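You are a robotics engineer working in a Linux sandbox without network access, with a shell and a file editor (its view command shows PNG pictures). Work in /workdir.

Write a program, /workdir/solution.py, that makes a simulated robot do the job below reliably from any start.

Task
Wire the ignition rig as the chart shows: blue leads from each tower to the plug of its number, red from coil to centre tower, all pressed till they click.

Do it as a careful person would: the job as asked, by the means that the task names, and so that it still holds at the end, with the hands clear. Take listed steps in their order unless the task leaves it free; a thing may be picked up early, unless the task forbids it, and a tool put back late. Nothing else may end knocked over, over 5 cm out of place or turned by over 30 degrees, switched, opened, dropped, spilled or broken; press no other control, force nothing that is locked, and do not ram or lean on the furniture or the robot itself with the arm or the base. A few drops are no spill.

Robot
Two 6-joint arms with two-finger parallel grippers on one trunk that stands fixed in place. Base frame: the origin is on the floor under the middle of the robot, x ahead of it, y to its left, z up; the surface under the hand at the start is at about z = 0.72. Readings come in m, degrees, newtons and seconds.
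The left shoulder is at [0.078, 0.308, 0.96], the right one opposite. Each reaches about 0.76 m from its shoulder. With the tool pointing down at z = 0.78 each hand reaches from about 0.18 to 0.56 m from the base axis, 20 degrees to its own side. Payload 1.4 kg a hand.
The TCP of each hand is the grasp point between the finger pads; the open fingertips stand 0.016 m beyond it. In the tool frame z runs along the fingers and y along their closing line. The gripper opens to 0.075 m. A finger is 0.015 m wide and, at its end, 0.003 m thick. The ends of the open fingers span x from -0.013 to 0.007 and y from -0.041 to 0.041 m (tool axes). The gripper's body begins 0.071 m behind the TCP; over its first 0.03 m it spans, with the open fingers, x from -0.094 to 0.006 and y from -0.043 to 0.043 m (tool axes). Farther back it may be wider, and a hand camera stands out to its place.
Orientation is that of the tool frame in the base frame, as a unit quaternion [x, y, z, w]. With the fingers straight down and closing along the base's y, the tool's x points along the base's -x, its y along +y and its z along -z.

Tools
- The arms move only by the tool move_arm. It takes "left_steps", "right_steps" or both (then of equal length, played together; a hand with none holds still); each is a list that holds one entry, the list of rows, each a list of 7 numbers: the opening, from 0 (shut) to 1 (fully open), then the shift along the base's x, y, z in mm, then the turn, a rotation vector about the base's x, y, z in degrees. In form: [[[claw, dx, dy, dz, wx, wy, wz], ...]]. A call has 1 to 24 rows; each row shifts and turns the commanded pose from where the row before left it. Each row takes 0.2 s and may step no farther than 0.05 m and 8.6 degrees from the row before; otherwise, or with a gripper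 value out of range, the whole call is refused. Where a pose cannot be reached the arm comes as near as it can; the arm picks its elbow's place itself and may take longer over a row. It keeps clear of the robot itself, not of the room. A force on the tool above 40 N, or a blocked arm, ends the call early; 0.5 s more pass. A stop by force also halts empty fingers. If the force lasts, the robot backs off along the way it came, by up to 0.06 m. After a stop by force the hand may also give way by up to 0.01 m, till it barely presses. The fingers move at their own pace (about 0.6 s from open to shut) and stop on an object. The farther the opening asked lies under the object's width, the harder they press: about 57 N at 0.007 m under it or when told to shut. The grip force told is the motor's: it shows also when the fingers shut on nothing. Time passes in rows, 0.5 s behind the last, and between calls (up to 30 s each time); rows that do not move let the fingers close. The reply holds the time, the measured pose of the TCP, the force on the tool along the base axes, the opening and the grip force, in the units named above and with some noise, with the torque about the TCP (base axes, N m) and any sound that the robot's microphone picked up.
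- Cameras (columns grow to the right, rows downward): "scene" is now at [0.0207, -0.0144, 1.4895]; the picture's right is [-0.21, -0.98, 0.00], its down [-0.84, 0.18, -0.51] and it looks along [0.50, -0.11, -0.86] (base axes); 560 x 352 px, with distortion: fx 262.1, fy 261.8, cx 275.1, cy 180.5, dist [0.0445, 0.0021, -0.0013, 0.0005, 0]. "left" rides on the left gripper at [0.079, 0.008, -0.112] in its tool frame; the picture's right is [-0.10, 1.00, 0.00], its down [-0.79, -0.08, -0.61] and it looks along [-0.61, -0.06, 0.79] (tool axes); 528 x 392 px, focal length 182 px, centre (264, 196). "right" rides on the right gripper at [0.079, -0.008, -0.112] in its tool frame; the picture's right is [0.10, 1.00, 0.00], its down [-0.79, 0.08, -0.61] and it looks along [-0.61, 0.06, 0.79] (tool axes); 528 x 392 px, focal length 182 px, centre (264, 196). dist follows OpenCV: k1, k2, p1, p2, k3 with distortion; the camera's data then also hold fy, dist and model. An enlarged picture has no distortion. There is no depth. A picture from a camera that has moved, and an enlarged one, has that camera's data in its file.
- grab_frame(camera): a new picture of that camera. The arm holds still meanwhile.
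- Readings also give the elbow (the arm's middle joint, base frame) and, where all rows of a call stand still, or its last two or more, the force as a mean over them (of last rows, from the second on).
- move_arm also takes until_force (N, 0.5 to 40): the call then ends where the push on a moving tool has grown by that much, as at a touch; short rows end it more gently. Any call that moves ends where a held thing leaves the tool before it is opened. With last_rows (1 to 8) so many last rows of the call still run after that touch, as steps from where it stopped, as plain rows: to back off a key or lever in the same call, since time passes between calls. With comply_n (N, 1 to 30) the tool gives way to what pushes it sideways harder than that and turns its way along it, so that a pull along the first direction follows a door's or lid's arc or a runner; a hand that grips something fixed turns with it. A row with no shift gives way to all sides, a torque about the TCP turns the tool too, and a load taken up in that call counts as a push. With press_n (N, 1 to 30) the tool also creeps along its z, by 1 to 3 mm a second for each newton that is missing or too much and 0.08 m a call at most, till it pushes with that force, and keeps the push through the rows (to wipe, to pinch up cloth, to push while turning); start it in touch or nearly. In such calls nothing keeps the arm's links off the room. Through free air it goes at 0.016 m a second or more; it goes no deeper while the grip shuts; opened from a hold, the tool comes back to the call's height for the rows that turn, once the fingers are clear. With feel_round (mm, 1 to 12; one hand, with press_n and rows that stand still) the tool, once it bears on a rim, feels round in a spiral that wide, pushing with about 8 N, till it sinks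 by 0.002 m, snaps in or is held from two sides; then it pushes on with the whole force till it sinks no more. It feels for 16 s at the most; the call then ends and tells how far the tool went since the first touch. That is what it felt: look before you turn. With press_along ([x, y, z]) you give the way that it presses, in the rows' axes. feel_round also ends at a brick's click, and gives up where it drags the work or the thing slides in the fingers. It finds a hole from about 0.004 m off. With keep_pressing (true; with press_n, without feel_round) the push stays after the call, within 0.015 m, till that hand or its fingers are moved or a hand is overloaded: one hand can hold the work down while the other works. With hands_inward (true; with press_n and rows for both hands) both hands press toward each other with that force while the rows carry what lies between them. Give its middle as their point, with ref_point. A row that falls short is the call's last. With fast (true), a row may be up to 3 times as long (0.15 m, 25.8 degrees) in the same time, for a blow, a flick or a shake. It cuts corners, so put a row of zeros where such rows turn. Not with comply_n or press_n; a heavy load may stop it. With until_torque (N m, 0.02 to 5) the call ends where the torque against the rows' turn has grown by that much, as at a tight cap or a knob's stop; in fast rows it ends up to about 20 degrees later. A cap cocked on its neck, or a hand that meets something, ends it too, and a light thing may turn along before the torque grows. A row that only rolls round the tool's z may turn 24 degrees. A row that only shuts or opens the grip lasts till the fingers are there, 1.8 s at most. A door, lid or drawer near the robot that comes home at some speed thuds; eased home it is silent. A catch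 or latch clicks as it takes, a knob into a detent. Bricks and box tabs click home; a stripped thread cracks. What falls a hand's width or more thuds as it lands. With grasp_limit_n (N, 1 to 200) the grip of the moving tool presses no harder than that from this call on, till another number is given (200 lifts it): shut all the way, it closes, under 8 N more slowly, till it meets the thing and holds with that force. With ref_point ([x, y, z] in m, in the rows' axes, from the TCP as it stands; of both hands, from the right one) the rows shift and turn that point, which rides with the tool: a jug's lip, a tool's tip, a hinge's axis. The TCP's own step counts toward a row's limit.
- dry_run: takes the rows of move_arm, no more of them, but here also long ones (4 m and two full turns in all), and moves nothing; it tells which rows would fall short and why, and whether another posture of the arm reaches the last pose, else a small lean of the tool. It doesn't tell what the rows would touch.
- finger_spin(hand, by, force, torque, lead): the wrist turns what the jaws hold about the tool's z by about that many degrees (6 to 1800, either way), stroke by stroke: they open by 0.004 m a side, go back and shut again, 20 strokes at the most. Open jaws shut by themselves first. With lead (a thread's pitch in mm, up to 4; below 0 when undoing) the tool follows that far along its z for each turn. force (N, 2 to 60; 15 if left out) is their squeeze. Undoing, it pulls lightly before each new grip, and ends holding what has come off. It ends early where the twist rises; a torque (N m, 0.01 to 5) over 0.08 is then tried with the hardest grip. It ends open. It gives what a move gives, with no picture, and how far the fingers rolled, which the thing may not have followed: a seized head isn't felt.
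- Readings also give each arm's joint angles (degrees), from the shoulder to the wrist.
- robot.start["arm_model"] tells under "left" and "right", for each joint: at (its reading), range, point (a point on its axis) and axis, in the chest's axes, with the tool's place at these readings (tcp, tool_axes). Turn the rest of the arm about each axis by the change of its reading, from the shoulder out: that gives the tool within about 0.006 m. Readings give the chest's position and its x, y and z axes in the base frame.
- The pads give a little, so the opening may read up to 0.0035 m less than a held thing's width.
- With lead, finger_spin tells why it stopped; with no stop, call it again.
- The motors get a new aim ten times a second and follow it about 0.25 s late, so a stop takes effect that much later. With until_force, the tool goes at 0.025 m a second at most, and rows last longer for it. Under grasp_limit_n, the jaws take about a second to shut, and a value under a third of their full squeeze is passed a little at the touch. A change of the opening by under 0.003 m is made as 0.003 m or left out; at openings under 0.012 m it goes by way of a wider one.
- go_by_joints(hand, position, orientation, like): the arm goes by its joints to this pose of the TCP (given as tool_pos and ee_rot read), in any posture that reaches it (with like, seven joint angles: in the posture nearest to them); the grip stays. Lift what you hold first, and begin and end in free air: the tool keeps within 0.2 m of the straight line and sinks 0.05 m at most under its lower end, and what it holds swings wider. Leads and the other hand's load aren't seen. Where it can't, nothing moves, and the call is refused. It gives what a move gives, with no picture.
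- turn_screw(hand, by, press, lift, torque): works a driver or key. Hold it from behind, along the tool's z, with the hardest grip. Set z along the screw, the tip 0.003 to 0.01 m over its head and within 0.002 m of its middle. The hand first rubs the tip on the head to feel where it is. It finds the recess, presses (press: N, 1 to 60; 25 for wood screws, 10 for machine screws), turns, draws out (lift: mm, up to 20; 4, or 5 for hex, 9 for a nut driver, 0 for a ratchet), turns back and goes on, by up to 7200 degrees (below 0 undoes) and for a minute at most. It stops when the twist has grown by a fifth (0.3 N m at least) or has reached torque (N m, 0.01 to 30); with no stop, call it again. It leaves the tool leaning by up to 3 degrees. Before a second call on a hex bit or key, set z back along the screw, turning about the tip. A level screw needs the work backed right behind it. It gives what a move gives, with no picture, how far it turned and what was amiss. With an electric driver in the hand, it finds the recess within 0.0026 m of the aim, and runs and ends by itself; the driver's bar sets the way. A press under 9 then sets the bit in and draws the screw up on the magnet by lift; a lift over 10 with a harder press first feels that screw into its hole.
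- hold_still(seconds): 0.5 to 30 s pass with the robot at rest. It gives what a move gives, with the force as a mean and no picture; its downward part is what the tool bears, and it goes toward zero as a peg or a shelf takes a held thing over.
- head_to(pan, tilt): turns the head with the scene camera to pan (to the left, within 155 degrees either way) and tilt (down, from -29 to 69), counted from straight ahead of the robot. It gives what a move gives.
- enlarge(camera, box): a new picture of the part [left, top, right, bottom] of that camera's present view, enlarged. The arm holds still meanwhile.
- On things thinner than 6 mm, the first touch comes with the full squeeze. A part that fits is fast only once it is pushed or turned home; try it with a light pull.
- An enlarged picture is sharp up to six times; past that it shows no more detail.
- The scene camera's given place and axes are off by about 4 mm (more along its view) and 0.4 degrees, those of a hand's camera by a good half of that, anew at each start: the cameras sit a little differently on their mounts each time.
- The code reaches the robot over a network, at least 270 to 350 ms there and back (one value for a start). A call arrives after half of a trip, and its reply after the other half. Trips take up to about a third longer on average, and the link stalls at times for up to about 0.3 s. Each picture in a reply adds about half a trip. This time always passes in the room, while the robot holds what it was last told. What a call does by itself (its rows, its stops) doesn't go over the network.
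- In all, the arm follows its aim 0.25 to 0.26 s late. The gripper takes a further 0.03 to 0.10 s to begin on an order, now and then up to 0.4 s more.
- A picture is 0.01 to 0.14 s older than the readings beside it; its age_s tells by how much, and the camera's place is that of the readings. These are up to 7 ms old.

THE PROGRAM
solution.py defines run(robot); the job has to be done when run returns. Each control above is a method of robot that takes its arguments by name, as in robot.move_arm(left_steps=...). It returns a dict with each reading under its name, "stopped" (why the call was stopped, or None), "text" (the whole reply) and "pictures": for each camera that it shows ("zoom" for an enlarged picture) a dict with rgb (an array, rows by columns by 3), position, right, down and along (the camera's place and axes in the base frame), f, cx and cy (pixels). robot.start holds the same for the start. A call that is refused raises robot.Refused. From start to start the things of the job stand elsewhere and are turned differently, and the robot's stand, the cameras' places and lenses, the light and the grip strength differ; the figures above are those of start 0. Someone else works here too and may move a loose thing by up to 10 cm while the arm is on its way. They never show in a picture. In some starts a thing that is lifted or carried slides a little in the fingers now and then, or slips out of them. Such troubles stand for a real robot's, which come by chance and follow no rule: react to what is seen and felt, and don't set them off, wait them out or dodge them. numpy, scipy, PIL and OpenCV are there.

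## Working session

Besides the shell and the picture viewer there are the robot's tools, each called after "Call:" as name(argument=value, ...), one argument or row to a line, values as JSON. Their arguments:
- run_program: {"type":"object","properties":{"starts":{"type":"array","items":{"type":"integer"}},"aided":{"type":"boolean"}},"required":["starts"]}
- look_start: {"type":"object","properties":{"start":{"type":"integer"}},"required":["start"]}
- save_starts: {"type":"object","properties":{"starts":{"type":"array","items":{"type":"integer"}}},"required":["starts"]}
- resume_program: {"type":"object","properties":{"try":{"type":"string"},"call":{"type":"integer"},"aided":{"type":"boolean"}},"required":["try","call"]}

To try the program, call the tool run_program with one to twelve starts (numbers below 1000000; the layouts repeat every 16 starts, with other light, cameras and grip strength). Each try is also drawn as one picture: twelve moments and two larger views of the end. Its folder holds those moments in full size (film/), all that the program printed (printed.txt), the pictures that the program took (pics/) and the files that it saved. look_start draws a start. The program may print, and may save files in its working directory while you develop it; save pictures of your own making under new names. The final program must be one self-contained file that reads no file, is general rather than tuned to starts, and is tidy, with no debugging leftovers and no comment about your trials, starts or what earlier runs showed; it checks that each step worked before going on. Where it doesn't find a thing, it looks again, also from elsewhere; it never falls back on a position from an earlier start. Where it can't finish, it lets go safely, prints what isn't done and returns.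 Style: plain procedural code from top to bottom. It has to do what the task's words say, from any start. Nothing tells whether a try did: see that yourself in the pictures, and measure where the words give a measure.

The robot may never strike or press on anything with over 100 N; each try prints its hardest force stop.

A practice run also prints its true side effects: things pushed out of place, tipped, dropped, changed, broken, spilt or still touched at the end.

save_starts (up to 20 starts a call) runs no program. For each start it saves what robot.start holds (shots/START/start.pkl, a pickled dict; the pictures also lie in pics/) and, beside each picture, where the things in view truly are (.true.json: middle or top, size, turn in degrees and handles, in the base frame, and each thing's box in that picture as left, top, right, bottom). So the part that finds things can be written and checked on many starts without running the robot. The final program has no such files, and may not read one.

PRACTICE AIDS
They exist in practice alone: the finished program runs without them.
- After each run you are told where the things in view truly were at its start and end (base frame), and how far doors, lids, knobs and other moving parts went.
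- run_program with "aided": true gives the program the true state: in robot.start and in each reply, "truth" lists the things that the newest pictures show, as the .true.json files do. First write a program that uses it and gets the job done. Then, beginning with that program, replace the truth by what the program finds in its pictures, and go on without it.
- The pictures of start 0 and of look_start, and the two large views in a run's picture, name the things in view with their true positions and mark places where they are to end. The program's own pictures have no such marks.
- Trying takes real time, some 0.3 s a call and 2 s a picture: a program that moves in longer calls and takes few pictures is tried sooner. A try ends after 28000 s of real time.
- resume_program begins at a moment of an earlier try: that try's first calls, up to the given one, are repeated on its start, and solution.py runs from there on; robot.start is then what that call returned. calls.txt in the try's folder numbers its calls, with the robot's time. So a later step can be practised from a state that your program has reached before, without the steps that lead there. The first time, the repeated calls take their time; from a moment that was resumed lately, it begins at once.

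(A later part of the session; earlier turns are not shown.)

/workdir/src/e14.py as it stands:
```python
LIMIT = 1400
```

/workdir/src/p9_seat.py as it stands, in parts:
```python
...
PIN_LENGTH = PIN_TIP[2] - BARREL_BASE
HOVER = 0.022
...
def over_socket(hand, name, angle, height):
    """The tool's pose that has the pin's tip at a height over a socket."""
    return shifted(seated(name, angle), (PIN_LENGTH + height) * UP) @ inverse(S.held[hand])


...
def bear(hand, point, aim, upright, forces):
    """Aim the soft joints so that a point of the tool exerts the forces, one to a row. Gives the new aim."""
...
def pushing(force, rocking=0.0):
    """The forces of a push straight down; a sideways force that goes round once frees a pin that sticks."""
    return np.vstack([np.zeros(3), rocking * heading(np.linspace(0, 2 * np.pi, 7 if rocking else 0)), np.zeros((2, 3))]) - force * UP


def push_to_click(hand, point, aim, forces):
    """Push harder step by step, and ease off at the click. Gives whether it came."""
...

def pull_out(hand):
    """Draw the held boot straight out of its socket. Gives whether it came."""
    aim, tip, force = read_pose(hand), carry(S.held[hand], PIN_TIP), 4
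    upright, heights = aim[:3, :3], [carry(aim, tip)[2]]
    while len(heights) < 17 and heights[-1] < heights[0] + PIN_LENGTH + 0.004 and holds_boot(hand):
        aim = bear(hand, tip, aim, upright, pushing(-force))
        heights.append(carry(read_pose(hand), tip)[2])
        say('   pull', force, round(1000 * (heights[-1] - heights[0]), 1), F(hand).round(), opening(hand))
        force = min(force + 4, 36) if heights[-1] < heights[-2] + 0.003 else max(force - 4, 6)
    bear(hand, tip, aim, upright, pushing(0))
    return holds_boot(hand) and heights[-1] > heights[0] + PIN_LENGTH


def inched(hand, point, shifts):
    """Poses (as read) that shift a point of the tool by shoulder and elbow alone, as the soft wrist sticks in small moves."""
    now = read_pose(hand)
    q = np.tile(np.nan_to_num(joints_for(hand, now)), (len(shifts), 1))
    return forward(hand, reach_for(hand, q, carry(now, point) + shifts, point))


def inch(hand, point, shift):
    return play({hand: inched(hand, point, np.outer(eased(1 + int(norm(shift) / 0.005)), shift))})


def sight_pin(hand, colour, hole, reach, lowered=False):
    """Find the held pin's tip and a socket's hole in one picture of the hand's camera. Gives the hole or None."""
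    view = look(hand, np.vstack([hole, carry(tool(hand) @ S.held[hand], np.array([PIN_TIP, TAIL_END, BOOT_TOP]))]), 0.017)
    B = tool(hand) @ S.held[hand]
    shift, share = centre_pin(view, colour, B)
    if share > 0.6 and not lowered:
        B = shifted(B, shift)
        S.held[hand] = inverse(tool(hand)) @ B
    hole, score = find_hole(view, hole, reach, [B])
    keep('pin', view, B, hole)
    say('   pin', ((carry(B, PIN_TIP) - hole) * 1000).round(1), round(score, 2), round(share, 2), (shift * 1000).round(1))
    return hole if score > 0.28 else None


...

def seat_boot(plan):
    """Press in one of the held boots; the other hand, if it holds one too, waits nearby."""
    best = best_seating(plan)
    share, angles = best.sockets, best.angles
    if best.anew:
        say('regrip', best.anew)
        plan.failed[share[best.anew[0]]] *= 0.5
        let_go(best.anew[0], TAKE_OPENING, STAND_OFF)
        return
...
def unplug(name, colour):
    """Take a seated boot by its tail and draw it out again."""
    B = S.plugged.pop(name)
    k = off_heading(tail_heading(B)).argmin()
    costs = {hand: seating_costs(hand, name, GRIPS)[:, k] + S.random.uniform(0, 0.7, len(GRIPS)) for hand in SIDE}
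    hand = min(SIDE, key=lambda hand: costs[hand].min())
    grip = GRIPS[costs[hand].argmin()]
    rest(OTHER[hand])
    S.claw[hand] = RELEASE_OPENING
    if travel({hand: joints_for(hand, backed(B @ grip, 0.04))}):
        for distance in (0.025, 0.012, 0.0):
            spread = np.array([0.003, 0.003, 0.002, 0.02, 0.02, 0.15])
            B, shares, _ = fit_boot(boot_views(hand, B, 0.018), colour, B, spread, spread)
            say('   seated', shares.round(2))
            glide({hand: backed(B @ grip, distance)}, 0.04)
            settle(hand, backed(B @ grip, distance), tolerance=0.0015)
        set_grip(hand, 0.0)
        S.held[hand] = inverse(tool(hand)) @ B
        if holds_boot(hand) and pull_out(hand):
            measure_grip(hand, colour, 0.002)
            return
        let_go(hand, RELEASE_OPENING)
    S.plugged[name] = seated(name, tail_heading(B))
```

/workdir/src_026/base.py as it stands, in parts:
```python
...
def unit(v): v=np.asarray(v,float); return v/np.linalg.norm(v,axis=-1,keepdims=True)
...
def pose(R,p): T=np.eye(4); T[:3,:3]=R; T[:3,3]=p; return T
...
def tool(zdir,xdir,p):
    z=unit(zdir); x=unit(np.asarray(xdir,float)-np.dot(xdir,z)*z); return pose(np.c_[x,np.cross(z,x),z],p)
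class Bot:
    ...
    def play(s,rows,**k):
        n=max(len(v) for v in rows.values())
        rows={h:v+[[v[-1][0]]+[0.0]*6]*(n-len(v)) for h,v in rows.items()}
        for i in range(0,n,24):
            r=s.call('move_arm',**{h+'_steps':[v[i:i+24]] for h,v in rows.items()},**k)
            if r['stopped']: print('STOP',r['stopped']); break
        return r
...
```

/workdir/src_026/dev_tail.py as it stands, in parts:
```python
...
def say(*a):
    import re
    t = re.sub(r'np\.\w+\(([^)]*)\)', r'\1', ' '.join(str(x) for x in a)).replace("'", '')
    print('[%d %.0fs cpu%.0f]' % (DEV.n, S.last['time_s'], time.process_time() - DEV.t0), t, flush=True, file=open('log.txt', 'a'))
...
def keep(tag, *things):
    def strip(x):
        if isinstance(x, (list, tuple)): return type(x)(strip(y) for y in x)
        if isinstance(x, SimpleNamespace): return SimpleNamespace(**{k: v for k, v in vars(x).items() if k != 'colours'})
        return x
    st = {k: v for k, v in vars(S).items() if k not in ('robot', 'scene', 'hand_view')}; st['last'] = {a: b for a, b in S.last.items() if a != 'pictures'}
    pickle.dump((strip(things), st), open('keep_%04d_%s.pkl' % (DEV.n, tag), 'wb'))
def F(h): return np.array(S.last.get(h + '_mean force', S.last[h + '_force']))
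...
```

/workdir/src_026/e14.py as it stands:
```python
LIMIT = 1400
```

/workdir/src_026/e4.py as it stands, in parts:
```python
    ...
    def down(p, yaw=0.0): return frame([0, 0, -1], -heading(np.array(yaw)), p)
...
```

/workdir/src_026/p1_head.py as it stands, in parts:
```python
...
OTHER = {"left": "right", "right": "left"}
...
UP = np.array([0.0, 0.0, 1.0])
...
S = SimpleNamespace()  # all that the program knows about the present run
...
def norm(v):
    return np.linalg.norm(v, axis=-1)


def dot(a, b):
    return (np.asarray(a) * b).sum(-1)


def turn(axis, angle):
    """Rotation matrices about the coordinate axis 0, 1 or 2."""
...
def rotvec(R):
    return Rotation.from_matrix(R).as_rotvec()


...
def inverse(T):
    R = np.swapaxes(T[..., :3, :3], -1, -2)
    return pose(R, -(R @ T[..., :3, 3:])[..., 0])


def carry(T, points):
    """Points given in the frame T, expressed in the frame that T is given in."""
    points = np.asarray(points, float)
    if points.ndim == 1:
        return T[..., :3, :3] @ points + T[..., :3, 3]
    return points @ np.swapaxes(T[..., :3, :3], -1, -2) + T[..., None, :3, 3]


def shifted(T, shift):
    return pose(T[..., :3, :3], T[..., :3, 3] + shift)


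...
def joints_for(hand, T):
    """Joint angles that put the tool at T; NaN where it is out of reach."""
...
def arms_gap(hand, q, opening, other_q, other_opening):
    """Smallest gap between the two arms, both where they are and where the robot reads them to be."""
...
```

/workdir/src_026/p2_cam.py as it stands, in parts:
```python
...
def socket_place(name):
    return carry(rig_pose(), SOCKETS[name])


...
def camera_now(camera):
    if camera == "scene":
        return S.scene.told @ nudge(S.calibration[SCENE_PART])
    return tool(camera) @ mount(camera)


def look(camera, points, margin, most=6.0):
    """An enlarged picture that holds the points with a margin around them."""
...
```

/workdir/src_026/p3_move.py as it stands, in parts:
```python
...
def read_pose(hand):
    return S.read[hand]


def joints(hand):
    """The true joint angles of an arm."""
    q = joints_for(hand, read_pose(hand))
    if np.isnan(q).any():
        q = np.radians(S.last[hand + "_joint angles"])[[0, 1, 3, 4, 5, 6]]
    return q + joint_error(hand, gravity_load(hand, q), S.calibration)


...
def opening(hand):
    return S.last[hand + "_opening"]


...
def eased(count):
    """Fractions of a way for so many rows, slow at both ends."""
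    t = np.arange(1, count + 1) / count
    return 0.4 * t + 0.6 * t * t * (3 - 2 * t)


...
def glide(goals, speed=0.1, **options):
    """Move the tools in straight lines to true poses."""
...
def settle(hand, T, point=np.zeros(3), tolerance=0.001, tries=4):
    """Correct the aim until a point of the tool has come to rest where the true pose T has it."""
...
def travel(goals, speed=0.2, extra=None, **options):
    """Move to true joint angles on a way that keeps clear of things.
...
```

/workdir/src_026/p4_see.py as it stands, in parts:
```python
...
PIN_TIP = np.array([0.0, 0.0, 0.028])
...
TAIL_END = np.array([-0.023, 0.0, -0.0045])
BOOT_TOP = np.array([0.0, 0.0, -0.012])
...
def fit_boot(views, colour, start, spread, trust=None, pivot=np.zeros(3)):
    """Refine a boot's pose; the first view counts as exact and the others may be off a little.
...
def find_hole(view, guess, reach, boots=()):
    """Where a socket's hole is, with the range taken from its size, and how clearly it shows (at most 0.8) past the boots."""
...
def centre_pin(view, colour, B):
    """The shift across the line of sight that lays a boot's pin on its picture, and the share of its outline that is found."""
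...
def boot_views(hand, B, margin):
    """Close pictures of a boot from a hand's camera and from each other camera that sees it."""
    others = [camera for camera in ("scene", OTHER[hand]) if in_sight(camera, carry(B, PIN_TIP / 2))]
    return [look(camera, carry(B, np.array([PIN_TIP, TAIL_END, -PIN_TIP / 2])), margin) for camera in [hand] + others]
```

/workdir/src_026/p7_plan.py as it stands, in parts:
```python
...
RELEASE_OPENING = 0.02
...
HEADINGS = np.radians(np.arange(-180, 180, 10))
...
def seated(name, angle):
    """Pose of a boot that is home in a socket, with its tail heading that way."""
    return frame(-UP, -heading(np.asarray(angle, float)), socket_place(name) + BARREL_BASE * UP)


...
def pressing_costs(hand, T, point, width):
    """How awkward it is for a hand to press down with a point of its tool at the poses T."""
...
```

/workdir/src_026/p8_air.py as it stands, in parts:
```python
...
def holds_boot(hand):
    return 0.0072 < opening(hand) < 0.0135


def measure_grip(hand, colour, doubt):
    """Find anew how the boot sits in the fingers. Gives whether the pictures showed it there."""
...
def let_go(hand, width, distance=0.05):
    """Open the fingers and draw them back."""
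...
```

```bash
cd /workdir && grep -h "   top" runs/026_start*/log.txt | sed -E 's/ cpu[0-9]*\]/]/; s/ +/ /g' | awk '{printf "%s | ", $0; if (NR%3==0) print ""}' | cut -c1-220 | head -40; echo; grep -c "lost" runs/026_start*/log.txt; grep -h "lost" runs/026_start*/log.txt
```

```text
[200 396s] top [0.12 0.21] [-1.9 8.1 13.1] | [203 399s] top [0.06 0.19] [2.2 3.1 4.5] | [206 401s] top [0.1 0.2] [-4.4 6.3 6.5] | 
[209 403s] top [0.12 0.23] [-1. 4.5 3.9] | [212 405s] top [0.13 0.26] [-2.6 5.6 4.8] | [215 408s] top [0.13 0.28] [-2.2 6.1 5. ] | 
[218 410s] top [0.11 0.3 ] [-1.8 5.5 4.3] | [221 412s] top [0.07 0.23] [5.6 1.8 4.9] | [227 419s] top [0.09 0.18] [-1.6 8.3 13.7] | 
[230 421s] top [0.02 0.19] [ 6.5 -1.2 11.1] | [233 424s] top [0.1 0.17] [3.3 1.8 0.2] | [236 426s] top [0.1 0.17] [2. 3.3 4.2] | 
[239 428s] top [0.08 0.16] [-1.3 5.4 5.6] | [242 430s] top [-0.05 0.19] [ 5.6 -0.2 11.3] | [245 433s] top [0.11 0.13] [ 4.9 0.4 -1.4] | 
[248 435s] top [0.07 0.14] [-2. 4.8 4.2] | [254 442s] top [0.07 0.16] [-2.1 6.9 8.3] | [257 444s] top [0.06 0.2 ] [ 5.2 -1.1 11.9] | 
[260 446s] top [0.12 0.27] [3. 2.2 5.4] | [263 448s] top [0.09 0.07] [3.9 1.1 3.1] | [266 450s] top [0.08 0.07] [ 2. 0.6 -0.4] | 
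[269 453s] top [0.08 0.24] [1.6 1.9 5.2] | [272 455s] top [0.1 0.23] [1.3 2.2 5.8] | [275 457s] top [0.11 0.26] [-0.2 3.6 8.1] | 
[490 741s] top [-0.02 0.3 ] [-0.7 1.5 13. ] | [493 744s] top [0.01 0.28] [ 5. -3.6 11. ] | [496 746s] top [0.04 0.3 ] [ 3.4 -0.2 3.9] | 
[499 748s] top [0.03 0.28] [0.4 2.4 1.8] | [502 750s] top [-0.01 0.38] [-0.2 -4. 8.4] | [505 752s] top [0.04 0.3 ] [-0.2 2.9 2.6] | 
[508 755s] top [0.03 0.35] [ 2.2 -0.4 7.4] | [511 757s] top [0.03 0.27] [1.2 2. 1.4] | [527 789s] top [0.01 0.21] [ 3. -1.6 16. ] | 
[530 792s] top [-0.04 0.27] [ 3. -0.1 11.4] | [533 794s] top [0.01 0.33] [ 0.8 -4.4 6.6] | [536 796s] top [-0.01 0.34] [ 3.1 -6.4 5.2] | 
[539 798s] top [0.13 0.23] [-4.2 5.4 0.1] | [542 800s] top [0.04 0.31] [ 1.7 0.4 10.4] | [545 803s] top [-0.01 0.34] [ 3.7 -1.6 6.5] | 
[548 805s] top [0.13 0.23] [-1.7 3.9 -1.7] | [554 811s] top [0.02 0.28] [ 1.8 3.9 10.9] | [557 814s] top [-0.01 0.23] [ 6. -3.1 12.3] | 
[560 816s] top [0.04 0.22] [-2.2 4.6 -1. ] | [563 818s] top [0.04 0.2 ] [ 5.3 -3.4 12. ] | [566 820s] top [0.01 0.25] [-0.5 -2.4 5.3] | 
[569 822s] top [0.05 0.26] [ 3.1 0.4 -1.5] | [572 825s] top [0.06 0.3 ] [ 3. -5.8 5.7] | [575 827s] top [-0.01 0.23] [ 4.5 -1.9 4.1] | 
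[777 1099s] top [-0.09 0.06 0.01] [-8.4 4.5 10.9] | [781 1102s] top [0.03 0.07 0.05] [-3.5 -2. 5.6] | [785 1104s] top [ 0.02 0.04 -0.01] [-1.2 -2. 5.2] | 
[789 1107s] top [0.02 0.07 0.01] [-2. 1.5 -1.1] | [793 1110s] top [-0.02 0.04 -0.03] [-3.5 1.2 4.2] | [797 1112s] top [-0.03 -0. 0. ] [-1.1 -2.3 9.9] | 
[801 1115s] top [ 0.03 -0.07 0. ] [-0.6 -1.5 9. ] | [805 1118s] top [ 0.01 -0.05 0.02] [1.8 1. 2.9] | [812 1125s] top [-0.06 -0.03 0.05] [-0.1 -0.9 14.5] | 
[816 1128s] top [-0.06 0. 0.03] [ 2.3 -3.4 13.9] | [820 1130s] top [ 0.02 -0.01 0.06] [-5.5 0.5 7.2] | [824 1133s] top [0.02 0.07 0.06] [-2.3 -1.1 4.5] | 
[828 1136s] top [0.03 0.06 0.08] [-1.9 -0.6 4.4] | [832 1138s] top [-0. 0.05 -0.03] [-4.4 0.6 5.4] | [836 1141s] top [ 0.02 0.06 -0. ] [-3. 0.2 4. ] | 
[840 1144s] top [0. 0.05 0.03] [-0.2 1.9 1. ] | [846 1149s] top [-0.09 -0. 0.06] [-1. -0.4 17.6] | [850 1152s] top [-0.07 -0.02 0.02] [ 0.4 -1.1 11.8] | 
[854 1155s] top [-0. 0.05 0.08] [-4.5 0.5 2.9] | [858 1158s] top [0.03 0.06 0.07] [-2.9 -2.1 4.2] | [862 1160s] top [0. 0.07 0.09] [-3.1 0.1 6.7] | 
[866 1163s] top [ 0. 0.04 -0.03] [-1.1 -1.4 6.5] | [243 434s] top [0.58 0.49] [-1.8 3.4 18.6] | [246 436s] top [0.59 0.49] [ 1. 0.2 13.3] | 
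[249 439s] top [0.49 0.39] [ 1.6 -0.4 4. ] | [317 530s] top [0.5] [-1.5 -0.4 19.6] | [319 532s] top [0.46] [-0.5 0. 10.8] | 
[321 534s] top [0.48] [ 2.8 -0.6 5.4] | [323 535s] top [0.48] [ 2.2 -1.1 4.3] | [325 537s] top [0.43] [-4. -0.3 3.1] | 
[327 538s] top [0.48] [ 2.1 -0. 6. ] | [329 540s] top [0.46] [-2.7 0.4 3.8] | [331 541s] top [0.52] [ 2.4 -0.1 5.7] | 
[489 836s] top [0.59 0.5 0.52] [-4. -0.6 15.6] | [493 839s] top [0.56 0.48 0.38] [-1.8 -0.9 6.1] | [497 841s] top [0.53 0.46 0.37] [-1.7 -0.6 4.6] | 
[890 1395s] top [0.55 0.34] [-2.3 -5.3 16.9] | [893 1397s] top [0.46 0.37] [ 0.3 -0.4 7.3] | [1098 1349s] top [0.6 0.72] [ 1.5 -1.9 20.9] | 
[1101 1352s] top [0.54 0.68] [ 1.4 -1.7 14.4] | [1104 1354s] top [0.48 0.62] [ 1.7 -1.7 5.8] | [1107 1356s] top [0.44 0.63] [1.3 0.7 5.4] | 
[1121 1384s] top [0.58 0.7 ] [ 2.3 -4.2 21.2] | [1124 1386s] top [0.57 0.6 ] [ 1.7 -3. 12.4] | [1127 1389s] top [0.46 0.54] [ 0. -0.1 4.9] | 
[346 541s] top [0.57 0.55] [-3.4 -0.5 15.6] | [349 543s] top [0.56 0.53] [-0.6 1.2 7.6] | [352 546s] top [0.55 0.54] [1.2 1.1 5.7] | 
[938 1315s] top [0.52 0.28 0.56] [-6.6 -2.2 16.1] | [942 1318s] top [0.49 0.28 0.57] [-0.6 -1.1 6.2] | [748 1147s] top [ 0.53 0.58 -0.08] [ 1.6 2.7 17.2] | 
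[752 1150s] top [ 0.59 0.52 -0.08] [-0.3 1.3 8.8] | [756 1152s] top [ 0.58 0.48 -0.08] [ 0.9 -1. 5.3] | [480 858s] top [0.64 0.64 0.53] [ 0.3 -1.6 20.8] | 
[484 861s] top [0.58 0.57 0.51] [-1.5 -0.5 11.7] | [487 864s] top [0.52 0.49] [-0.7 -0.2 4.6] | [966 1358s] top [0.5 0.35] [-2.2 7.7 12.9] | 
[969 1361s] top [0.46 0.4 ] [4.5 1.3 5. ] | [972 1364s] top [0.44 0.37] [1.9 1.4 4.6] | [975 1366s] top [0.45 0.37] [ 2.3 -0.8 5.7] | 
[978 1368s] top [0.47 0.34] [ 0.8 -1.1 4.5] | [858 1298s] top [0.32 0.02 0.39] [-6.1 2.5 11.3] | [862 1301s] top [0.36 0.03 0.41] [-3.4 -0.8 5. ] | 
[866 1304s] top [0.33 0.03 0.4 ] [ 0.5 -3. 5.7] | [870 1307s] top [0.33 0.04 0.37] [ 0.4 -2.3 5.8] | [874 1310s] top [0.38 0.03 0.43] [1.3 0.9 6.6] | 
[226 453s] top [0.57] [-4.9 2.4 15.2] | [228 455s] top [0.61] [-0.3 -2. 5.7] | [230 457s] top [0.58] [ 1.9 -2.2 6.2] | 
[232 458s] top [0.58] [ 2.4 -1.4 6.2] | [234 460s] top [0.57] [ 1.6 -0.7 5.5] | [691 1110s] top [ 0.01 -0.03] [-3.7 -1.3 18.2] | 

runs/026_start0/log.txt:0
runs/026_start1/log.txt:0
runs/026_start2/log.txt:0
runs/026_start3/log.txt:0
runs/026_start4/log.txt:1
runs/026_start5/log.txt:0
runs/026_start6/log.txt:0
runs/026_start7/log.txt:0
[813 1271s cpu155] take lost
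```

```bash
cd /workdir && grep -n -E "pull|heard|STOP|seated" runs/026_start4/log.txt | sed -E 's/ cpu[0-9]*\]/]/; s/ +/ /g' | cut -c1-140 | head -50; echo; grep -n -E "pull|heard|STOP|seated" runs/026_start6/log.txt | sed -E 's/ cpu[0-9]*\]/]/; s/ +/ /g' | cut -c1-140 | head -40
```

```text
515:[760 1162s] {heard: snap}
534:[786 1201s] STOP : the arm was blocked; the commanded pose is now the measured one
542:[793 1217s] seated [0.56]
543:[795 1219s] seated [0.6]
544:[798 1222s] seated [0.63]
545:[801 1227s] pull 4 0.5 [-7. 2. -2.] 0.0105
546:[802 1228s] pull 8 1.2 [ 2. -1. -6.] 0.0105
547:[803 1230s] pull 12 1.8 [ -1. -0. -10.] 0.0105
548:[804 1232s] pull 16 2.5 [ 5. -2. -13.] 0.0105
549:[805 1233s] pull 20 3.6 [ 1. -1. -18.] 0.0105
550:[806 1235s] pull 24 11.6 [ 5. -2. -11.] 0.0105
551:[807 1237s] {heard: pop}
552:[807 1237s] pull 20 22.9 [ 0. -1. -4.] 0.0105
555:[811 1246s] STOP : the force on the tool passed its limit at 40 N (the readings are fro
556:[811 1246s] {heard: snap}
564:[813 1271s] STOP : the force on the tool passed its limit at 40 N (the readings are fro
565:[813 1271s] {heard: thud}
570:[837 1314s] STOP : the force on the tool passed its limit at 40 N (the readings are fro
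571:[838 1316s] STOP : the force on the tool passed its limit at 40 N (the readings are fro
579:[840 1341s] STOP : the force on the tool passed its limit at 40 N (the readings are fro
587:[842 1367s] STOP : the force on the tool passed its limit at 40 N (the readings are fro
595:[844 1398s] {heard: pop}

222:[400 726s] {heard: snap}
267:[476 810s] {heard: snap}
276:[512 888s] {heard: thud}
483:[850 1287s] STOP : the arm was blocked; the commanded pose is now the measured one
494:[878 1320s] {heard: snap}
505:[895 1356s] seated [0.3 0.14]
506:[899 1360s] seated [0.28]
507:[905 1366s] seated [0.35]
508:[910 1374s] pull 4 2.3 [-5. 9. -3.] 0.0105
509:[911 1375s] pull 8 4.8 [ -6. 9. -10.] 0.0105
510:[912 1377s] pull 12 7.8 [ -3. 4. -15.] 0.0105
511:[913 1379s] pull 16 12.4 [-11. 16. -19.] 0.0105
512:[914 1381s] pull 12 12.2 [ -3. 5. -17.] 0.0105
513:[915 1383s] pull 16 14.4 [ 2. -3. -21.] 0.0105
514:[916 1385s] pull 20 16.9 [ -8. 10. -26.] 0.0105
515:[917 1386s] STOP : the arm was blocked; the commanded pose is now the measured one
516:[917 1386s] {heard: pop}
517:[917 1386s] pull 24 15.8 [-11. 14. -23.] 0.0105
518:[918 1390s] pull 28 186.7 [-7. 9. -0.] 0.0102
```

```bash
cd /workdir && cp -r src src_029 && python3 - <<'EOF'
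import re
s = open('src/p9_seat.py').read()
a = s.index('def pull_out(hand):'); b = s.index('def inched(')
s = s[:a] + '''def pull_out(hand, name):
    """Draw the held boot up and clear of a socket, pulling harder while it sticks. Gives whether it came."""
    aim, tip, force = read_pose(hand), carry(S.held[hand], PIN_TIP), 0
    upright, height = aim[:3, :3], (carry(tool(hand), tip) - socket_place(name))[2]
    for _ in range(20):
        before, pops = height, S.pops
        aim = bear(hand, tip, aim, upright, pushing(-force))
        height = (carry(tool(hand), tip) - socket_place(name))[2]
        say('   pull', force, round(1000 * height, 1), F(hand).round(), opening(hand))
        if height > 0.0008 * force - 0.003 or not holds_boot(hand):
            break
        force = 5 if S.pops > pops or height > before + 0.012 else min(force + 4, 38)
    bear(hand, tip, aim, upright, pushing(0))
    return holds_boot(hand) and height > -0.003 and not glide({hand: shifted(tool(hand), 0.03 * UP)}, 0.05)


''' + s[b:]
a = s.index('def sight_pin('); b = s.index('def seat_boot(')
s = s[:a] + '''def sight_pin(hand, colour, hole, reach):
    """Look for the held boot's pin and a socket's hole in one picture. Gives the boot's pose and the hole, each or None."""
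    view = look(hand, np.vstack([hole, carry(tool(hand) @ S.held[hand], np.array([PIN_TIP, TAIL_END, BOOT_TOP]))]), 0.017)
    B = tool(hand) @ S.held[hand]
    shift, share = centre_pin(view, colour, B)
    B = shifted(B, shift * (share > 0.55))
    found, score = find_hole(view, hole, reach, [B])
    keep('pin', view, B, found)
    say('   pin', ((carry(B, PIN_TIP) - found) * 1000).round(1), 'read', ((carry(tool(hand) @ S.held[hand], PIN_TIP) - hole) * 1000).round(1), round(score, 2), round(share, 2))
    return B if share > 0.55 else None, found if score > 0.3 else None


def land_pin(hand, name, colour):
    """Steer the held pin close over a socket and set it down. Gives the hole's place and the arm's aim, or None."""
    hole, seen = socket_place(name), False
    for _ in range(8):
        B, found = sight_pin(hand, colour, hole, 0.006 if seen else 0.012)
        if B is not None:
            S.held[hand] = inverse(tool(hand)) @ B
        if found is not None:
            hole, seen = found, True
        tip = carry(S.held[hand], PIN_TIP)
        way = hole - carry(tool(hand), tip)
        if seen and way[2] > -0.012 and norm(way[:2]) < 0.004:
            path = inched(hand, tip, np.vstack([way * [1, 1, 0.3], way * [1, 1, 0.7], way, way - 0.003 * UP]))
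            return None if play({hand: path}) else (hole, path[-1])
        if inch(hand, tip, way + 0.007 * UP) or not holds_boot(hand):
            break
    return None


def sink_pin(hand, colour, hole, aim):
    """Drag a pin that stands on a socket's rim toward the hole, under a light push, till it sinks in. Gives the aim, or None."""
    tip, upright = carry(S.held[hand], PIN_TIP), aim[:3, :3]
    forces, drag, before = np.outer([-2, -4], UP), 2.5, hole
    for _ in range(6):
        aim = bear(hand, tip, aim, upright, np.vstack([forces, pushing(6.5, 1.5)]))
        B, found = sight_pin(hand, colour, hole, 0.007)
        place = carry(tool(hand), tip)
        if norm((place - hole)[:2]) > 0.0065 or S.last["stopped"]:
            break
        if B is None and place[2] < hole[2] - 0.009:
            return aim
        way = hole - place
        if B is not None and found is not None:
            sight = carry(B, PIN_TIP) - camera_now(hand)[:3, 3]
            way = found - carry(B, PIN_TIP)
            way = way - sight * way[2] / sight[2]
        drag, before = drag + 0.8 * (norm(place - before) < 0.0008), place
        forces = np.outer([0.4 * drag, drag - 1.2, drag - 0.8, drag - 0.4, drag, drag, 0.4 * drag], unit(way * [1, 1, 0])) - 4 * UP
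    bear(hand, tip, aim, upright, pushing(0))
    return None


def press_home(hand, name, colour, B):
    """Press a boot that stands in its socket home with the shut fingertips.

    Gives whether it clicked, or None where the boot is not there.
    """
    leans, tilts = (a.ravel() for a in np.meshgrid(np.radians([-30, -15, 0, 15, 30]), np.radians([12, 20, 30])))
    R = seated(name, HEADINGS)[:, None, :3, :3] @ turn(0, leans) @ turn(1, -tilts)
    corners = np.broadcast_to(np.c_[0 * leans + 0.004, 0.0025 * np.sign(leans), 0 * leans + 0.016], R.shape[:-1])
    T = pose(R, carry(B, BOOT_TOP) - dot(R, corners[..., None, :]))
    q = np.nan_to_num(joints_for(hand, T))
    gap = arms_gap(hand, q, 0.0, joints(OTHER[hand]), opening(OTHER[hand]))
    cost = (pressing_costs(hand, T, corners, 0.0) + 5 * leans ** 2 + 0.5 * norm(q - joints(hand)) + 80 * np.maximum(0.035 - gap, 0)
            + S.random.uniform(0, 0.3, gap.shape))
    T, corner = T.reshape(-1, 4, 4)[cost.argmin()], corners.reshape(-1, 3)[cost.argmin()]
    S.claw[hand] = 0.0
    say('press', name, round(cost.min(), 1))
    if cost.min() > 50 or not travel({hand: joints_for(hand, shifted(T, 0.035 * UP))}, 0.1):
        return False
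    glide({hand: shifted(T, 0.015 * UP)}, 0.05)
    clicked = None
    for step in range(8):
        views = boot_views(hand, B, 0.016)
        spread = np.array([0.002 if step else 0.004] * 2 + [0.002, 0.06, 0.06, 0.15])
        found, shares, _ = fit_boot(views, colour, B, spread, spread)
        keep('hand', views, found)
        if shares[0] < 0.22:
            say('   top unseen', shares.round(2))
            continue
        sight = found[:3, 3] - views[0].T[:3, 3]
        B, clicked = shifted(found, sight * (B[2, 3] - found[2, 3]) / sight[2]), False
        way = carry(B, BOOT_TOP) - carry(tool(hand), corner)
        say('   top', shares.round(2), (-way * 1000).round(1))
        if way[2] > -0.009 and norm(way[:2]) < 0.002 + 0.0004 * step:
            path = inched(hand, corner, np.outer(eased(4), way - 0.004 * UP))
            clicked = not play({hand: path}) and push_to_click(hand, corner, path[-1], (6, 11, 16, 20, 24, 28, 32, 35))
            break
        inch(hand, corner, way + max(-way[2] - 0.008, 0.005) * UP)
    glide({hand: shifted(T, 0.035 * UP)}, 0.06)
    return clicked


def insert(hand, name, angle, colour):
    """Put the held boot's pin into a socket and press till it clicks. Gives whether it did."""
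    for _ in range(4):
        T = over_socket(hand, name, angle, HOVER)
        if glide({hand: T}, 0.05) or not holds_boot(hand):
            return False
        settle(hand, T, carry(S.held[hand], PIN_TIP), 0.005, 2)
        say('   hover', np.degrees(rotvec(tool(hand)[:3, :3] @ T[:3, :3].T)).round(1), F(hand).round(), 'q3 %.0f' % np.degrees(joints(hand)[2]))
        hole, aim = land_pin(hand, name, colour) or (None, None)
        aim, tip = None if aim is None else sink_pin(hand, colour, hole, aim), carry(S.held[hand], PIN_TIP)
        say('SINK', aim is not None)
        if aim is not None:
            clicked = push_to_click(hand, tip, aim, (11, 15, 19, 22))
            offset = carry(tool(hand), tip) - hole
            say('   eased', clicked, (offset * 1000).round(1), F(hand).round())
            if clicked or (offset[2] < -0.008 and norm(offset[:2]) < 0.007):
                let_go(hand, RELEASE_OPENING, 0.04)
                B = shifted(seated(name, angle), max(PIN_LENGTH + offset[2], 0.003) * UP)
                for _ in range(3):
                    if clicked is False:
                        clicked = press_home(hand, name, colour, B)
                return bool(clicked)
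        if not pull_out(hand, name):
            return False
        measure_grip(hand, colour, 0.0012)
    return False


''' + s[b:]
s = s.replace('if holds_boot(hand) and pull_out(hand):', 'if holds_boot(hand) and pull_out(hand, name):')
open('src/p9_seat.py', 'w').write(s)
EOF
grep -n "def push_to_click" -A 12 src/p9_seat.py; sed -n 1,298p src/p2_cam.py | grep -n "^def "
```

```text
80:def push_to_click(hand, point, aim, forces):
81-    """Push harder step by step, and ease off at the click. Gives whether it came."""
82-    clicks, start, upright = S.clicks, carry(read_pose(hand), point), read_pose(hand)[:3, :3]
83-    for force in forces:
84-        aim = bear(hand, point, aim, upright, pushing(force, 2.0 * (force > 12)))
85-        gone = carry(read_pose(hand), point) - start
86-        say('   push', force, (gone * 1000).round(1), F(hand).round())
87-        if S.clicks > clicks or S.last["stopped"] or norm(gone[:2]) > 0.006 + 0.0004 * force:
88-            break
89-    bear(hand, point, aim, upright, pushing(0))
90-    return S.clicks > clicks
91-
92-
19:def rig_pose(calibration=None):
24:def to_rig(points):
29:def socket_place(name):
33:def mount(hand, calibration=None):
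38:def joint_error(hand, load, calibration):
42:def camera_pose(view, calibration, play=np.zeros(6)):
49:def make_view(camera, picture):
63:def project(view, points, T=None):
69:def depth(view, points):
73:def rays(view, pixels):
78:def at_height(view, pixels, z):
83:def inside(view, pixels, border=0):
87:def sample(image, pixels, outside=0.0):
96:def camera_now(camera):
102:def look(camera, points, margin, most=6.0):
120:def in_sight(camera, point):
128:def dark_holes(view):
148:def pair_up(pixels, holes, tolerance):
155:def slopes(function, x, step=1e-5):
160:def update_calibration(measure, noise, extra_spread):
181:def register(view, search=0.02, least=5):
218:def rig_guess(view):
239:def find_rig():
265:def point_head(pan, tilt):
270:def viewing_poses(hand, target, near, far, rise=(0.55, 1.0), count=6000):
283:def calibrate_arm(hand):
```

```bash
cd /workdir && python3 - <<'EOF'
s = open('src/p9_seat.py').read()
s = s.replace('''    """Put the held boot's pin into a socket and press till it clicks. Gives whether it did."""
    for _ in range(4):
        T = over_socket(hand, name, angle, HOVER)
''', '''    """Put the held boot's pin into a socket and press till it clicks. Gives whether it did."""
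    for _ in range(4):
        T, clicks = over_socket(hand, name, angle, HOVER), S.clicks
''')
s = s.replace("clicked = push_to_click(hand, tip, aim, (11, 15, 19, 22))", "clicked = push_to_click(hand, tip, aim, (11, 15, 19, 22)) or S.clicks > clicks")
open('src/p9_seat.py', 'w').write(s)
EOF
printf 'ONE = False\nLIMIT = 1500\n' > src/e14.py; ./mk.sh src/p[1-9]_*.py src/dev_tail.py src/e14.py; python3 -c "import ast;ast.parse(open('solution.py').read())"; python3 -m pyflakes solution.py 2>/dev/null | head
```

```text
(no output)
```

Call:
run_program(
  starts=[0,1,2,3,4,5,6,7],
)

```text
start 0: the program ran to its end; ended at 1501 s after 808 calls; force stops 1, the hardest at 41 N; side effects: blue lead b is still touched; blue lead is still touched; picture: runs/030_start0/film.png
truly, at the start (base frame, m): blue ignition lead middle [0.459, 0.083, 0.751]; black boot middle [0.393, 0.079, 0.731], turned -73.0 degrees; black boot middle [0.549, 0.088, 0.727], turned -96.0 degrees; blue ignition lead middle [0.484, 0.154, 0.73]; black boot middle [0.384, 0.166, 0.728], turned 104.0 degrees; black boot middle [0.573, 0.143, 0.728], turned 17.0 degrees; blue ignition lead middle [0.533, 0.12, 0.747]; black boot middle [0.404, 0.13, 0.738], turned -51.0 degrees; black boot middle [0.674, 0.146, 0.73], turned 87.0 degrees; blue ignition lead middle [0.564, -0.359, 0.736]; black boot middle [0.403, -0.362, 0.728], turned -56.0 degrees; black boot middle [0.687, -0.31, 0.728], turned 87.0 degrees; blue ignition lead middle [0.527, -0.369, 0.736]; black boot middle [0.468, -0.448, 0.729], turned -61.0 degrees; black boot middle [0.587, -0.297, 0.729], turned 138.0 degrees; blue ignition lead middle [0.534, -0.38, 0.732]
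truly, at the end (base frame, m): blue ignition lead middle [0.473, -0.247, 0.816]; black boot middle [0.392, -0.159, 0.828], turned -153.0 degrees; black boot middle [0.477, -0.246, 0.829], turned -100.0 degrees; blue ignition lead middle [0.476, -0.21, 0.823]; black boot middle [0.506, -0.255, 0.792], turned -116.0 degrees; black boot middle [0.468, -0.156, 0.828], turned -111.0 degrees; blue ignition lead middle [0.528, 0.125, 0.738]; black boot middle [0.401, 0.136, 0.735], turned -49.0 degrees; black boot middle [0.673, 0.133, 0.732], turned 109.0 degrees; blue ignition lead middle [0.565, -0.359, 0.735]; black boot middle [0.403, -0.363, 0.728], turned -58.0 degrees; black boot middle [0.687, -0.31, 0.729], turned 87.0 degrees; blue ignition lead middle [0.443, 0.17, 0.739]; black boot middle [0.357, 0.201, 0.73], turned -128.0 degrees; black boot middle [0.53, 0.127, 0.734], turned -112.0 degrees; blue ignition lead middle [0.534, -0.38, 0.732]
plugged 3 time 1500 calls 808

start 1: the program ran to its end; ended at 1501 s after 742 calls; force stops 2, the hardest at 46 N; side effects: blue lead b is still touched; blue lead is still touched; picture: runs/030_start1/film.png
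truly, at the start (base frame, m): blue ignition lead middle [0.426, 0.066, 0.738]; black boot middle [0.273, 0.055, 0.746], turned -90.0 degrees; black boot middle [0.579, 0.055, 0.746], turned 90.0 degrees; blue ignition lead middle [0.515, 0.145, 0.74]; black boot middle [0.364, 0.112, 0.728], turned -160.0 degrees; black boot middle [0.633, 0.112, 0.728], turned 65.0 degrees; blue ignition lead middle [0.483, 0.061, 0.731]; black boot middle [0.387, 0.044, 0.729], turned -121.0 degrees; black boot middle [0.53, 0.014, 0.73], turned 45.0 degrees; blue ignition lead middle [0.496, -0.284, 0.725]; black boot middle [0.353, -0.352, 0.728], turned 9.0 degrees; black boot middle [0.601, -0.253, 0.728], turned -84.0 degrees; blue ignition lead middle [0.427, -0.456, 0.734]; black boot middle [0.309, -0.43, 0.728], turned -61.0 degrees; blue ignition lead middle [0.395, -0.35, 0.729]; black boot middle [0.253, -0.434, 0.728], turned -49.0 degrees
truly, at the end (base frame, m): blue ignition lead middle [0.422, 0.017, 0.738]; black boot middle [0.277, 0.041, 0.75], turned -125.0 degrees; black boot middle [0.543, -0.066, 0.731], turned 43.0 degrees; blue ignition lead middle [0.49, -0.18, 0.835]; black boot middle [0.416, -0.148, 0.828], turned -43.0 degrees; black boot middle [0.457, -0.251, 0.792], turned -86.0 degrees; blue ignition lead middle [0.534, -0.45, 0.736]; black boot middle [0.447, -0.442, 0.738], turned 106.0 degrees; black boot middle [0.532, -0.404, 0.733], turned 105.0 degrees; blue ignition lead middle [0.402, 0.013, 1.238]; black boot middle [0.457, 0.004, 1.097], turned 177.0 degrees; black boot middle [0.327, -0.001, 1.291], turned 101.0 degrees; blue ignition lead middle [0.428, -0.456, 0.732]; black boot middle [0.31, -0.429, 0.728], turned -51.0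 degrees; black boot middle [0.502, -0.375, 0.728], turned -67.0 degrees; blue ignition lead middle [0.412, -0.352, 0.726]
plugged 2 time 1500 calls 742

start 2: the program ran to its end; ended at 1503 s after 791 calls; force stops 0; side effects: blue lead b is still touched; picture: runs/030_start2/film.png
truly, at the start (base frame, m): blue ignition lead middle [0.44, 0.124, 0.744]; black boot middle [0.4, 0.114, 0.728], turned -177.0 degrees; black boot middle [0.554, 0.135, 0.728], turned -127.0 degrees; blue ignition lead middle [0.586, 0.158, 0.744]; black boot middle [0.423, 0.156, 0.74], turned -79.0 degrees; black boot middle [0.714, 0.188, 0.729], turned 78.0 degrees; blue ignition lead middle [0.505, 0.244, 0.726]; black boot middle [0.399, 0.197, 0.728], turned 132.0 degrees; black boot middle [0.65, 0.249, 0.728], turned -87.0 degrees; blue ignition lead middle [0.497, -0.323, 0.74]; black boot middle [0.402, -0.3, 0.728], turned 23.0 degrees; blue ignition lead middle [0.399, -0.328, 0.74]; black boot middle [0.342, -0.38, 0.728], turned 135.0 degrees; black boot middle [0.536, -0.32, 0.728], turned 149.0 degrees; blue ignition lead middle [0.391, -0.339, 0.727]; black boot middle [0.273, -0.384, 0.738], turned 112.0 degrees
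truly, at the end (base frame, m): blue ignition lead middle [0.441, -0.179, 0.796]; black boot middle [0.392, -0.109, 0.828], turned -152.0 degrees; black boot middle [0.433, -0.199, 0.804], turned -79.0 degrees; blue ignition lead middle [0.526, -0.198, 0.818]; black boot middle [0.462, -0.11, 0.828], turned -178.0 degrees; black boot middle [0.504, -0.208, 0.792], turned -142.0 degrees; blue ignition lead middle [0.505, 0.244, 0.726]; black boot middle [0.399, 0.197, 0.728], turned 132.0 degrees; black boot middle [0.65, 0.249, 0.728], turned -87.0 degrees; blue ignition lead middle [0.497, -0.323, 0.74]; black boot middle [0.402, -0.3, 0.728], turned 23.0 degrees; black boot middle [0.553, -0.288, 0.727], turned -62.0 degrees; blue ignition lead middle [0.399, -0.328, 0.74]; black boot middle [0.342, -0.38, 0.728], turned 135.0 degrees; black boot middle [0.536, -0.32, 0.728], turned 149.0 degrees; blue ignition lead middle [0.391, -0.339, 0.727]
plugged 3 time 1502 calls 791

start 3: the program ran to its end; ended at 1502 s after 837 calls; force stops 1, the hardest at 41 N; side effects: blue lead a is still touched; blue lead is still touched; picture: runs/030_start3/film.png
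truly, at the start (base frame, m): blue ignition lead middle [0.494, 0.113, 0.735]; black boot middle [0.358, 0.077, 0.728], turned -146.0 degrees; black boot middle [0.63, 0.076, 0.74], turned 24.0 degrees; blue ignition lead middle [0.407, 0.159, 0.735]; black boot middle [0.32, 0.146, 0.728], turned 58.0 degrees; black boot middle [0.507, 0.142, 0.728], turned 76.0 degrees; blue ignition lead middle [0.624, 0.065, 0.733]; black boot middle [0.586, -0.01, 0.727], turned 163.0 degrees; black boot middle [0.687, 0.193, 0.728], turned -89.0 degrees; blue ignition lead middle [0.452, -0.287, 0.727]; black boot middle [0.374, -0.286, 0.74], turned 90.0 degrees; black boot middle [0.546, -0.244, 0.729], turned -26.0 degrees; blue ignition lead middle [0.375, -0.345, 0.742]; black boot middle [0.312, -0.446, 0.729], turned 169.0 degrees; black boot middle [0.5, -0.321, 0.728], turned 164.0 degrees; blue ignition lead middle [0.302, -0.437, 0.733]
truly, at the end (base frame, m): blue ignition lead middle [0.396, -0.009, 0.799]; black boot middle [0.38, -0.011, 0.808], turned -80.0 degrees; black boot middle [0.339, -0.104, 0.828], turned -5.0 degrees; blue ignition lead middle [0.407, 0.159, 0.735]; black boot middle [0.32, 0.146, 0.728], turned 58.0 degrees; black boot middle [0.507, 0.142, 0.728], turned 76.0 degrees; blue ignition lead middle [0.306, -0.179, 0.789]; black boot middle [0.334, -0.158, 0.828], turned 133.0 degrees; black boot middle [0.371, -0.247, 0.792], turned 34.0 degrees; blue ignition lead middle [0.452, -0.287, 0.728]; black boot middle [0.374, -0.286, 0.74], turned 90.0 degrees; black boot middle [0.546, -0.244, 0.729], turned -22.0 degrees; blue ignition lead middle [0.5, -0.172, 0.803]; black boot middle [0.416, -0.148, 0.828], turned -50.0 degrees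; black boot middle [0.455, -0.247, 0.793], turned -40.0 degrees; blue ignition lead middle [0.302, -0.436, 0.725]
plugged 5 time 1501 calls 837

start 4: the program ran to its end; ended at 1504 s after 685 calls; force stops 0; side effects: blue lead b is still touched; picture: runs/030_start4/film.png
truly, at the start (base frame, m): blue ignition lead middle [0.286, 0.362, 0.736]; black boot middle [0.238, 0.328, 0.728], turned 99.0 degrees; black boot middle [0.324, 0.452, 0.728], turned -143.0 degrees; blue ignition lead middle [0.456, 0.395, 0.752]; black boot middle [0.347, 0.394, 0.728], turned 42.0 degrees; black boot middle [0.442, 0.382, 0.732], turned 32.0 degrees; blue ignition lead middle [0.256, 0.479, 0.727]; black boot middle [0.19, 0.334, 0.73], turned -44.0 degrees; black boot middle [0.316, 0.621, 0.735], turned -23.0 degrees; blue ignition lead middle [0.613, 0.167, 0.725]; black boot middle [0.53, 0.028, 0.729], turned 121.0 degrees; black boot middle [0.65, 0.277, 0.728], turned -23.0 degrees; blue ignition lead middle [0.581, 0.093, 0.726]; black boot middle [0.551, -0.015, 0.728], turned -169.0 degrees; black boot middle [0.617, 0.225, 0.729], turned -120.0 degrees; blue ignition lead middle [0.675, 0.017, 0.718]
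truly, at the end (base frame, m): blue ignition lead middle [0.414, 0.162, 1.223]; black boot middle [0.382, 0.143, 1.169], turned -43.0 degrees; black boot middle [0.472, 0.164, 1.305], turned 164.0 degrees; blue ignition lead middle [0.684, 0.07, 0.74]; black boot middle [0.563, 0.042, 0.744], turned 88.0 degrees; black boot middle [0.699, 0.019, 0.725], turned 115.0 degrees; blue ignition lead middle [0.255, 0.477, 0.727]; black boot middle [0.188, 0.333, 0.73], turned -46.0 degrees; black boot middle [0.315, 0.62, 0.735], turned -23.0 degrees; blue ignition lead middle [0.609, 0.169, 0.725]; black boot middle [0.528, 0.029, 0.729], turned 128.0 degrees; black boot middle [0.65, 0.277, 0.728], turned -23.0 degrees; blue ignition lead middle [0.578, 0.096, 0.727]; black boot middle [0.551, -0.014, 0.728], turned -171.0 degrees; black boot middle [0.616, 0.23, 0.729], turned -124.0 degrees; blue ignition lead middle [0.684, 0.0, 0.71]
plugged 0 time 1504 calls 685

start 5: the program ran to its end; ended at 1507 s after 763 calls; force stops 2, the hardest at 40 N; side effects: blue lead is still touched; picture: runs/030_start5/film.png
truly, at the start (base frame, m): blue ignition lead middle [0.487, 0.116, 0.731]; black boot middle [0.4, 0.11, 0.731], turned -59.0 degrees; black boot middle [0.563, 0.138, 0.727], turned -66.0 degrees; blue ignition lead middle [0.442, 0.215, 0.738]; black boot middle [0.399, 0.155, 0.728], turned 167.0 degrees; black boot middle [0.55, 0.188, 0.728], turned 103.0 degrees; blue ignition lead middle [0.552, 0.24, 0.724]; black boot middle [0.384, 0.237, 0.728], turned -38.0 degrees; black boot middle [0.686, 0.276, 0.727], turned -101.0 degrees; blue ignition lead middle [0.601, -0.274, 0.725]; black boot middle [0.592, -0.146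, 0.728], turned -18.0 degrees; black boot middle [0.612, -0.396, 0.728], turned 173.0 degrees; blue ignition lead middle [0.485, -0.301, 0.731]; black boot middle [0.39, -0.261, 0.73], turned 135.0 degrees; black boot middle [0.632, -0.307, 0.746], turned 92.0 degrees; blue ignition lead middle [0.454, -0.296, 0.731]
truly, at the end (base frame, m): blue ignition lead middle [0.443, 0.144, 1.195]; black boot middle [0.4, 0.086, 1.154], turned -72.0 degrees; black boot middle [0.468, 0.211, 1.201], turned 146.0 degrees; blue ignition lead middle [0.442, 0.216, 0.736]; black boot middle [0.398, 0.155, 0.728], turned 165.0 degrees; black boot middle [0.55, 0.188, 0.728], turned 103.0 degrees; blue ignition lead middle [0.552, 0.24, 0.724]; black boot middle [0.384, 0.239, 0.728], turned -39.0 degrees; black boot middle [0.686, 0.276, 0.727], turned -101.0 degrees; blue ignition lead middle [0.601, -0.274, 0.725]; black boot middle [0.592, -0.146, 0.728], turned -17.0 degrees; black boot middle [0.612, -0.396, 0.727], turned 174.0 degrees; blue ignition lead middle [0.521, -0.359, 0.73]; black boot middle [0.427, -0.306, 0.728], turned 99.0 degrees; black boot middle [0.665, -0.401, 0.737], turned 73.0 degrees; blue ignition lead middle [0.522, -0.151, 0.777]
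plugged 2 time 1506 calls 763

start 6: the program ran to its end; ended at 1502 s after 779 calls; force stops 0; side effects: blue lead a is still touched; blue lead b is still touched; picture: runs/030_start6/film.png
truly, at the start (base frame, m): blue ignition lead middle [0.558, 0.054, 0.73]; black boot middle [0.455, 0.026, 0.728], turned 131.0 degrees; black boot middle [0.602, 0.051, 0.728], turned 89.0 degrees; blue ignition lead middle [0.64, 0.103, 0.739]; black boot middle [0.486, 0.076, 0.732], turned -65.0 degrees; black boot middle [0.758, 0.175, 0.73], turned 123.0 degrees; blue ignition lead middle [0.585, 0.104, 0.735]; black boot middle [0.451, 0.101, 0.728], turned 90.0 degrees; black boot middle [0.728, 0.09, 0.729], turned 14.0 degrees; blue ignition lead middle [0.539, -0.439, 0.742]; black boot middle [0.484, -0.443, 0.727], turned -142.0 degrees; black boot middle [0.604, -0.384, 0.727], turned -38.0 degrees; blue ignition lead middle [0.626, -0.376, 0.739]; black boot middle [0.466, -0.393, 0.728], turned -28.0 degrees; black boot middle [0.734, -0.384, 0.728], turned 56.0 degrees; blue ignition lead middle [0.649, -0.441, 0.732]
truly, at the end (base frame, m): blue ignition lead middle [0.473, -0.103, 0.852]; black boot middle [0.519, -0.16, 0.834], turned -78.0 degrees; black boot middle [0.422, -0.055, 0.876], turned -109.0 degrees; blue ignition lead middle [0.441, -0.294, 0.825]; black boot middle [0.432, -0.206, 0.828], turned 116.0 degrees; black boot middle [0.473, -0.309, 0.792], turned 162.0 degrees; blue ignition lead middle [0.576, -0.299, 0.821]; black boot middle [0.51, -0.21, 0.829], turned 167.0 degrees; black boot middle [0.557, -0.302, 0.792], turned -93.0 degrees; blue ignition lead middle [0.488, -0.11, 0.808]; black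 boot middle [0.479, -0.068, 0.792], turned -148.0 degrees; black boot middle [0.444, -0.157, 0.829], turned -53.0 degrees; blue ignition lead middle [0.559, -0.143, 0.787]; black boot middle [0.693, -0.071, 0.733], turned -27.0 degrees; black boot middle [0.458, -0.161, 0.818], turned -50.0 degrees; blue ignition lead middle [0.649, -0.441, 0.732]
plugged 6 time 1502 calls 779

start 7: the program ran to its end; ended at 1503 s after 773 calls; force stops 0; side effects: blue lead b is still touched; blue lead is still touched; picture: runs/030_start7/film.png
truly, at the start (base frame, m): blue ignition lead middle [0.576, 0.05, 0.737]; black boot middle [0.46, 0.062, 0.728], turned 83.0 degrees; black boot middle [0.615, 0.093, 0.727], turned -31.0 degrees; blue ignition lead middle [0.625, 0.091, 0.736]; black boot middle [0.462, 0.102, 0.728], turned -63.0 degrees; black boot middle [0.736, 0.104, 0.73], turned 161.0 degrees; blue ignition lead middle [0.614, 0.15, 0.744]; black boot middle [0.453, 0.158, 0.74], turned -82.0 degrees; black boot middle [0.724, 0.173, 0.73], turned 100.0 degrees; blue ignition lead middle [0.56, -0.311, 0.725]; black boot middle [0.441, -0.352, 0.728], turned 100.0 degrees; black boot middle [0.702, -0.269, 0.728], turned -129.0 degrees; blue ignition lead middle [0.441, -0.382, 0.748]; black boot middle [0.293, -0.322, 0.72], turned 121.0 degrees; black boot middle [0.549, -0.442, 0.737], turned 114.0 degrees; blue ignition lead middle [0.616, -0.386, 0.736]
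truly, at the end (base frame, m): blue ignition lead middle [0.565, -0.217, 0.816]; black boot middle [0.518, -0.152, 0.828], turned -79.0 degrees; black boot middle [0.557, -0.253, 0.792], turned -100.0 degrees; blue ignition lead middle [0.533, -0.01, 0.756]; black boot middle [0.521, 0.119, 0.733], turned 11.0 degrees; black boot middle [0.469, -0.078, 0.747], turned -13.0 degrees; blue ignition lead middle [0.614, 0.157, 0.744]; black boot middle [0.453, 0.169, 0.733], turned -84.0 degrees; black boot middle [0.724, 0.176, 0.732], turned 103.0 degrees; blue ignition lead middle [0.56, -0.311, 0.725]; black boot middle [0.441, -0.352, 0.728], turned 100.0 degrees; black boot middle [0.702, -0.269, 0.728], turned -129.0 degrees; blue ignition lead middle [0.479, -0.226, 0.816]; black boot middle [0.443, -0.159, 0.828], turned -144.0 degrees; black boot middle [0.479, -0.247, 0.797], turned -41.0 degrees; blue ignition lead middle [0.616, -0.386, 0.736]
plugged 3 time 1502 calls 773
```

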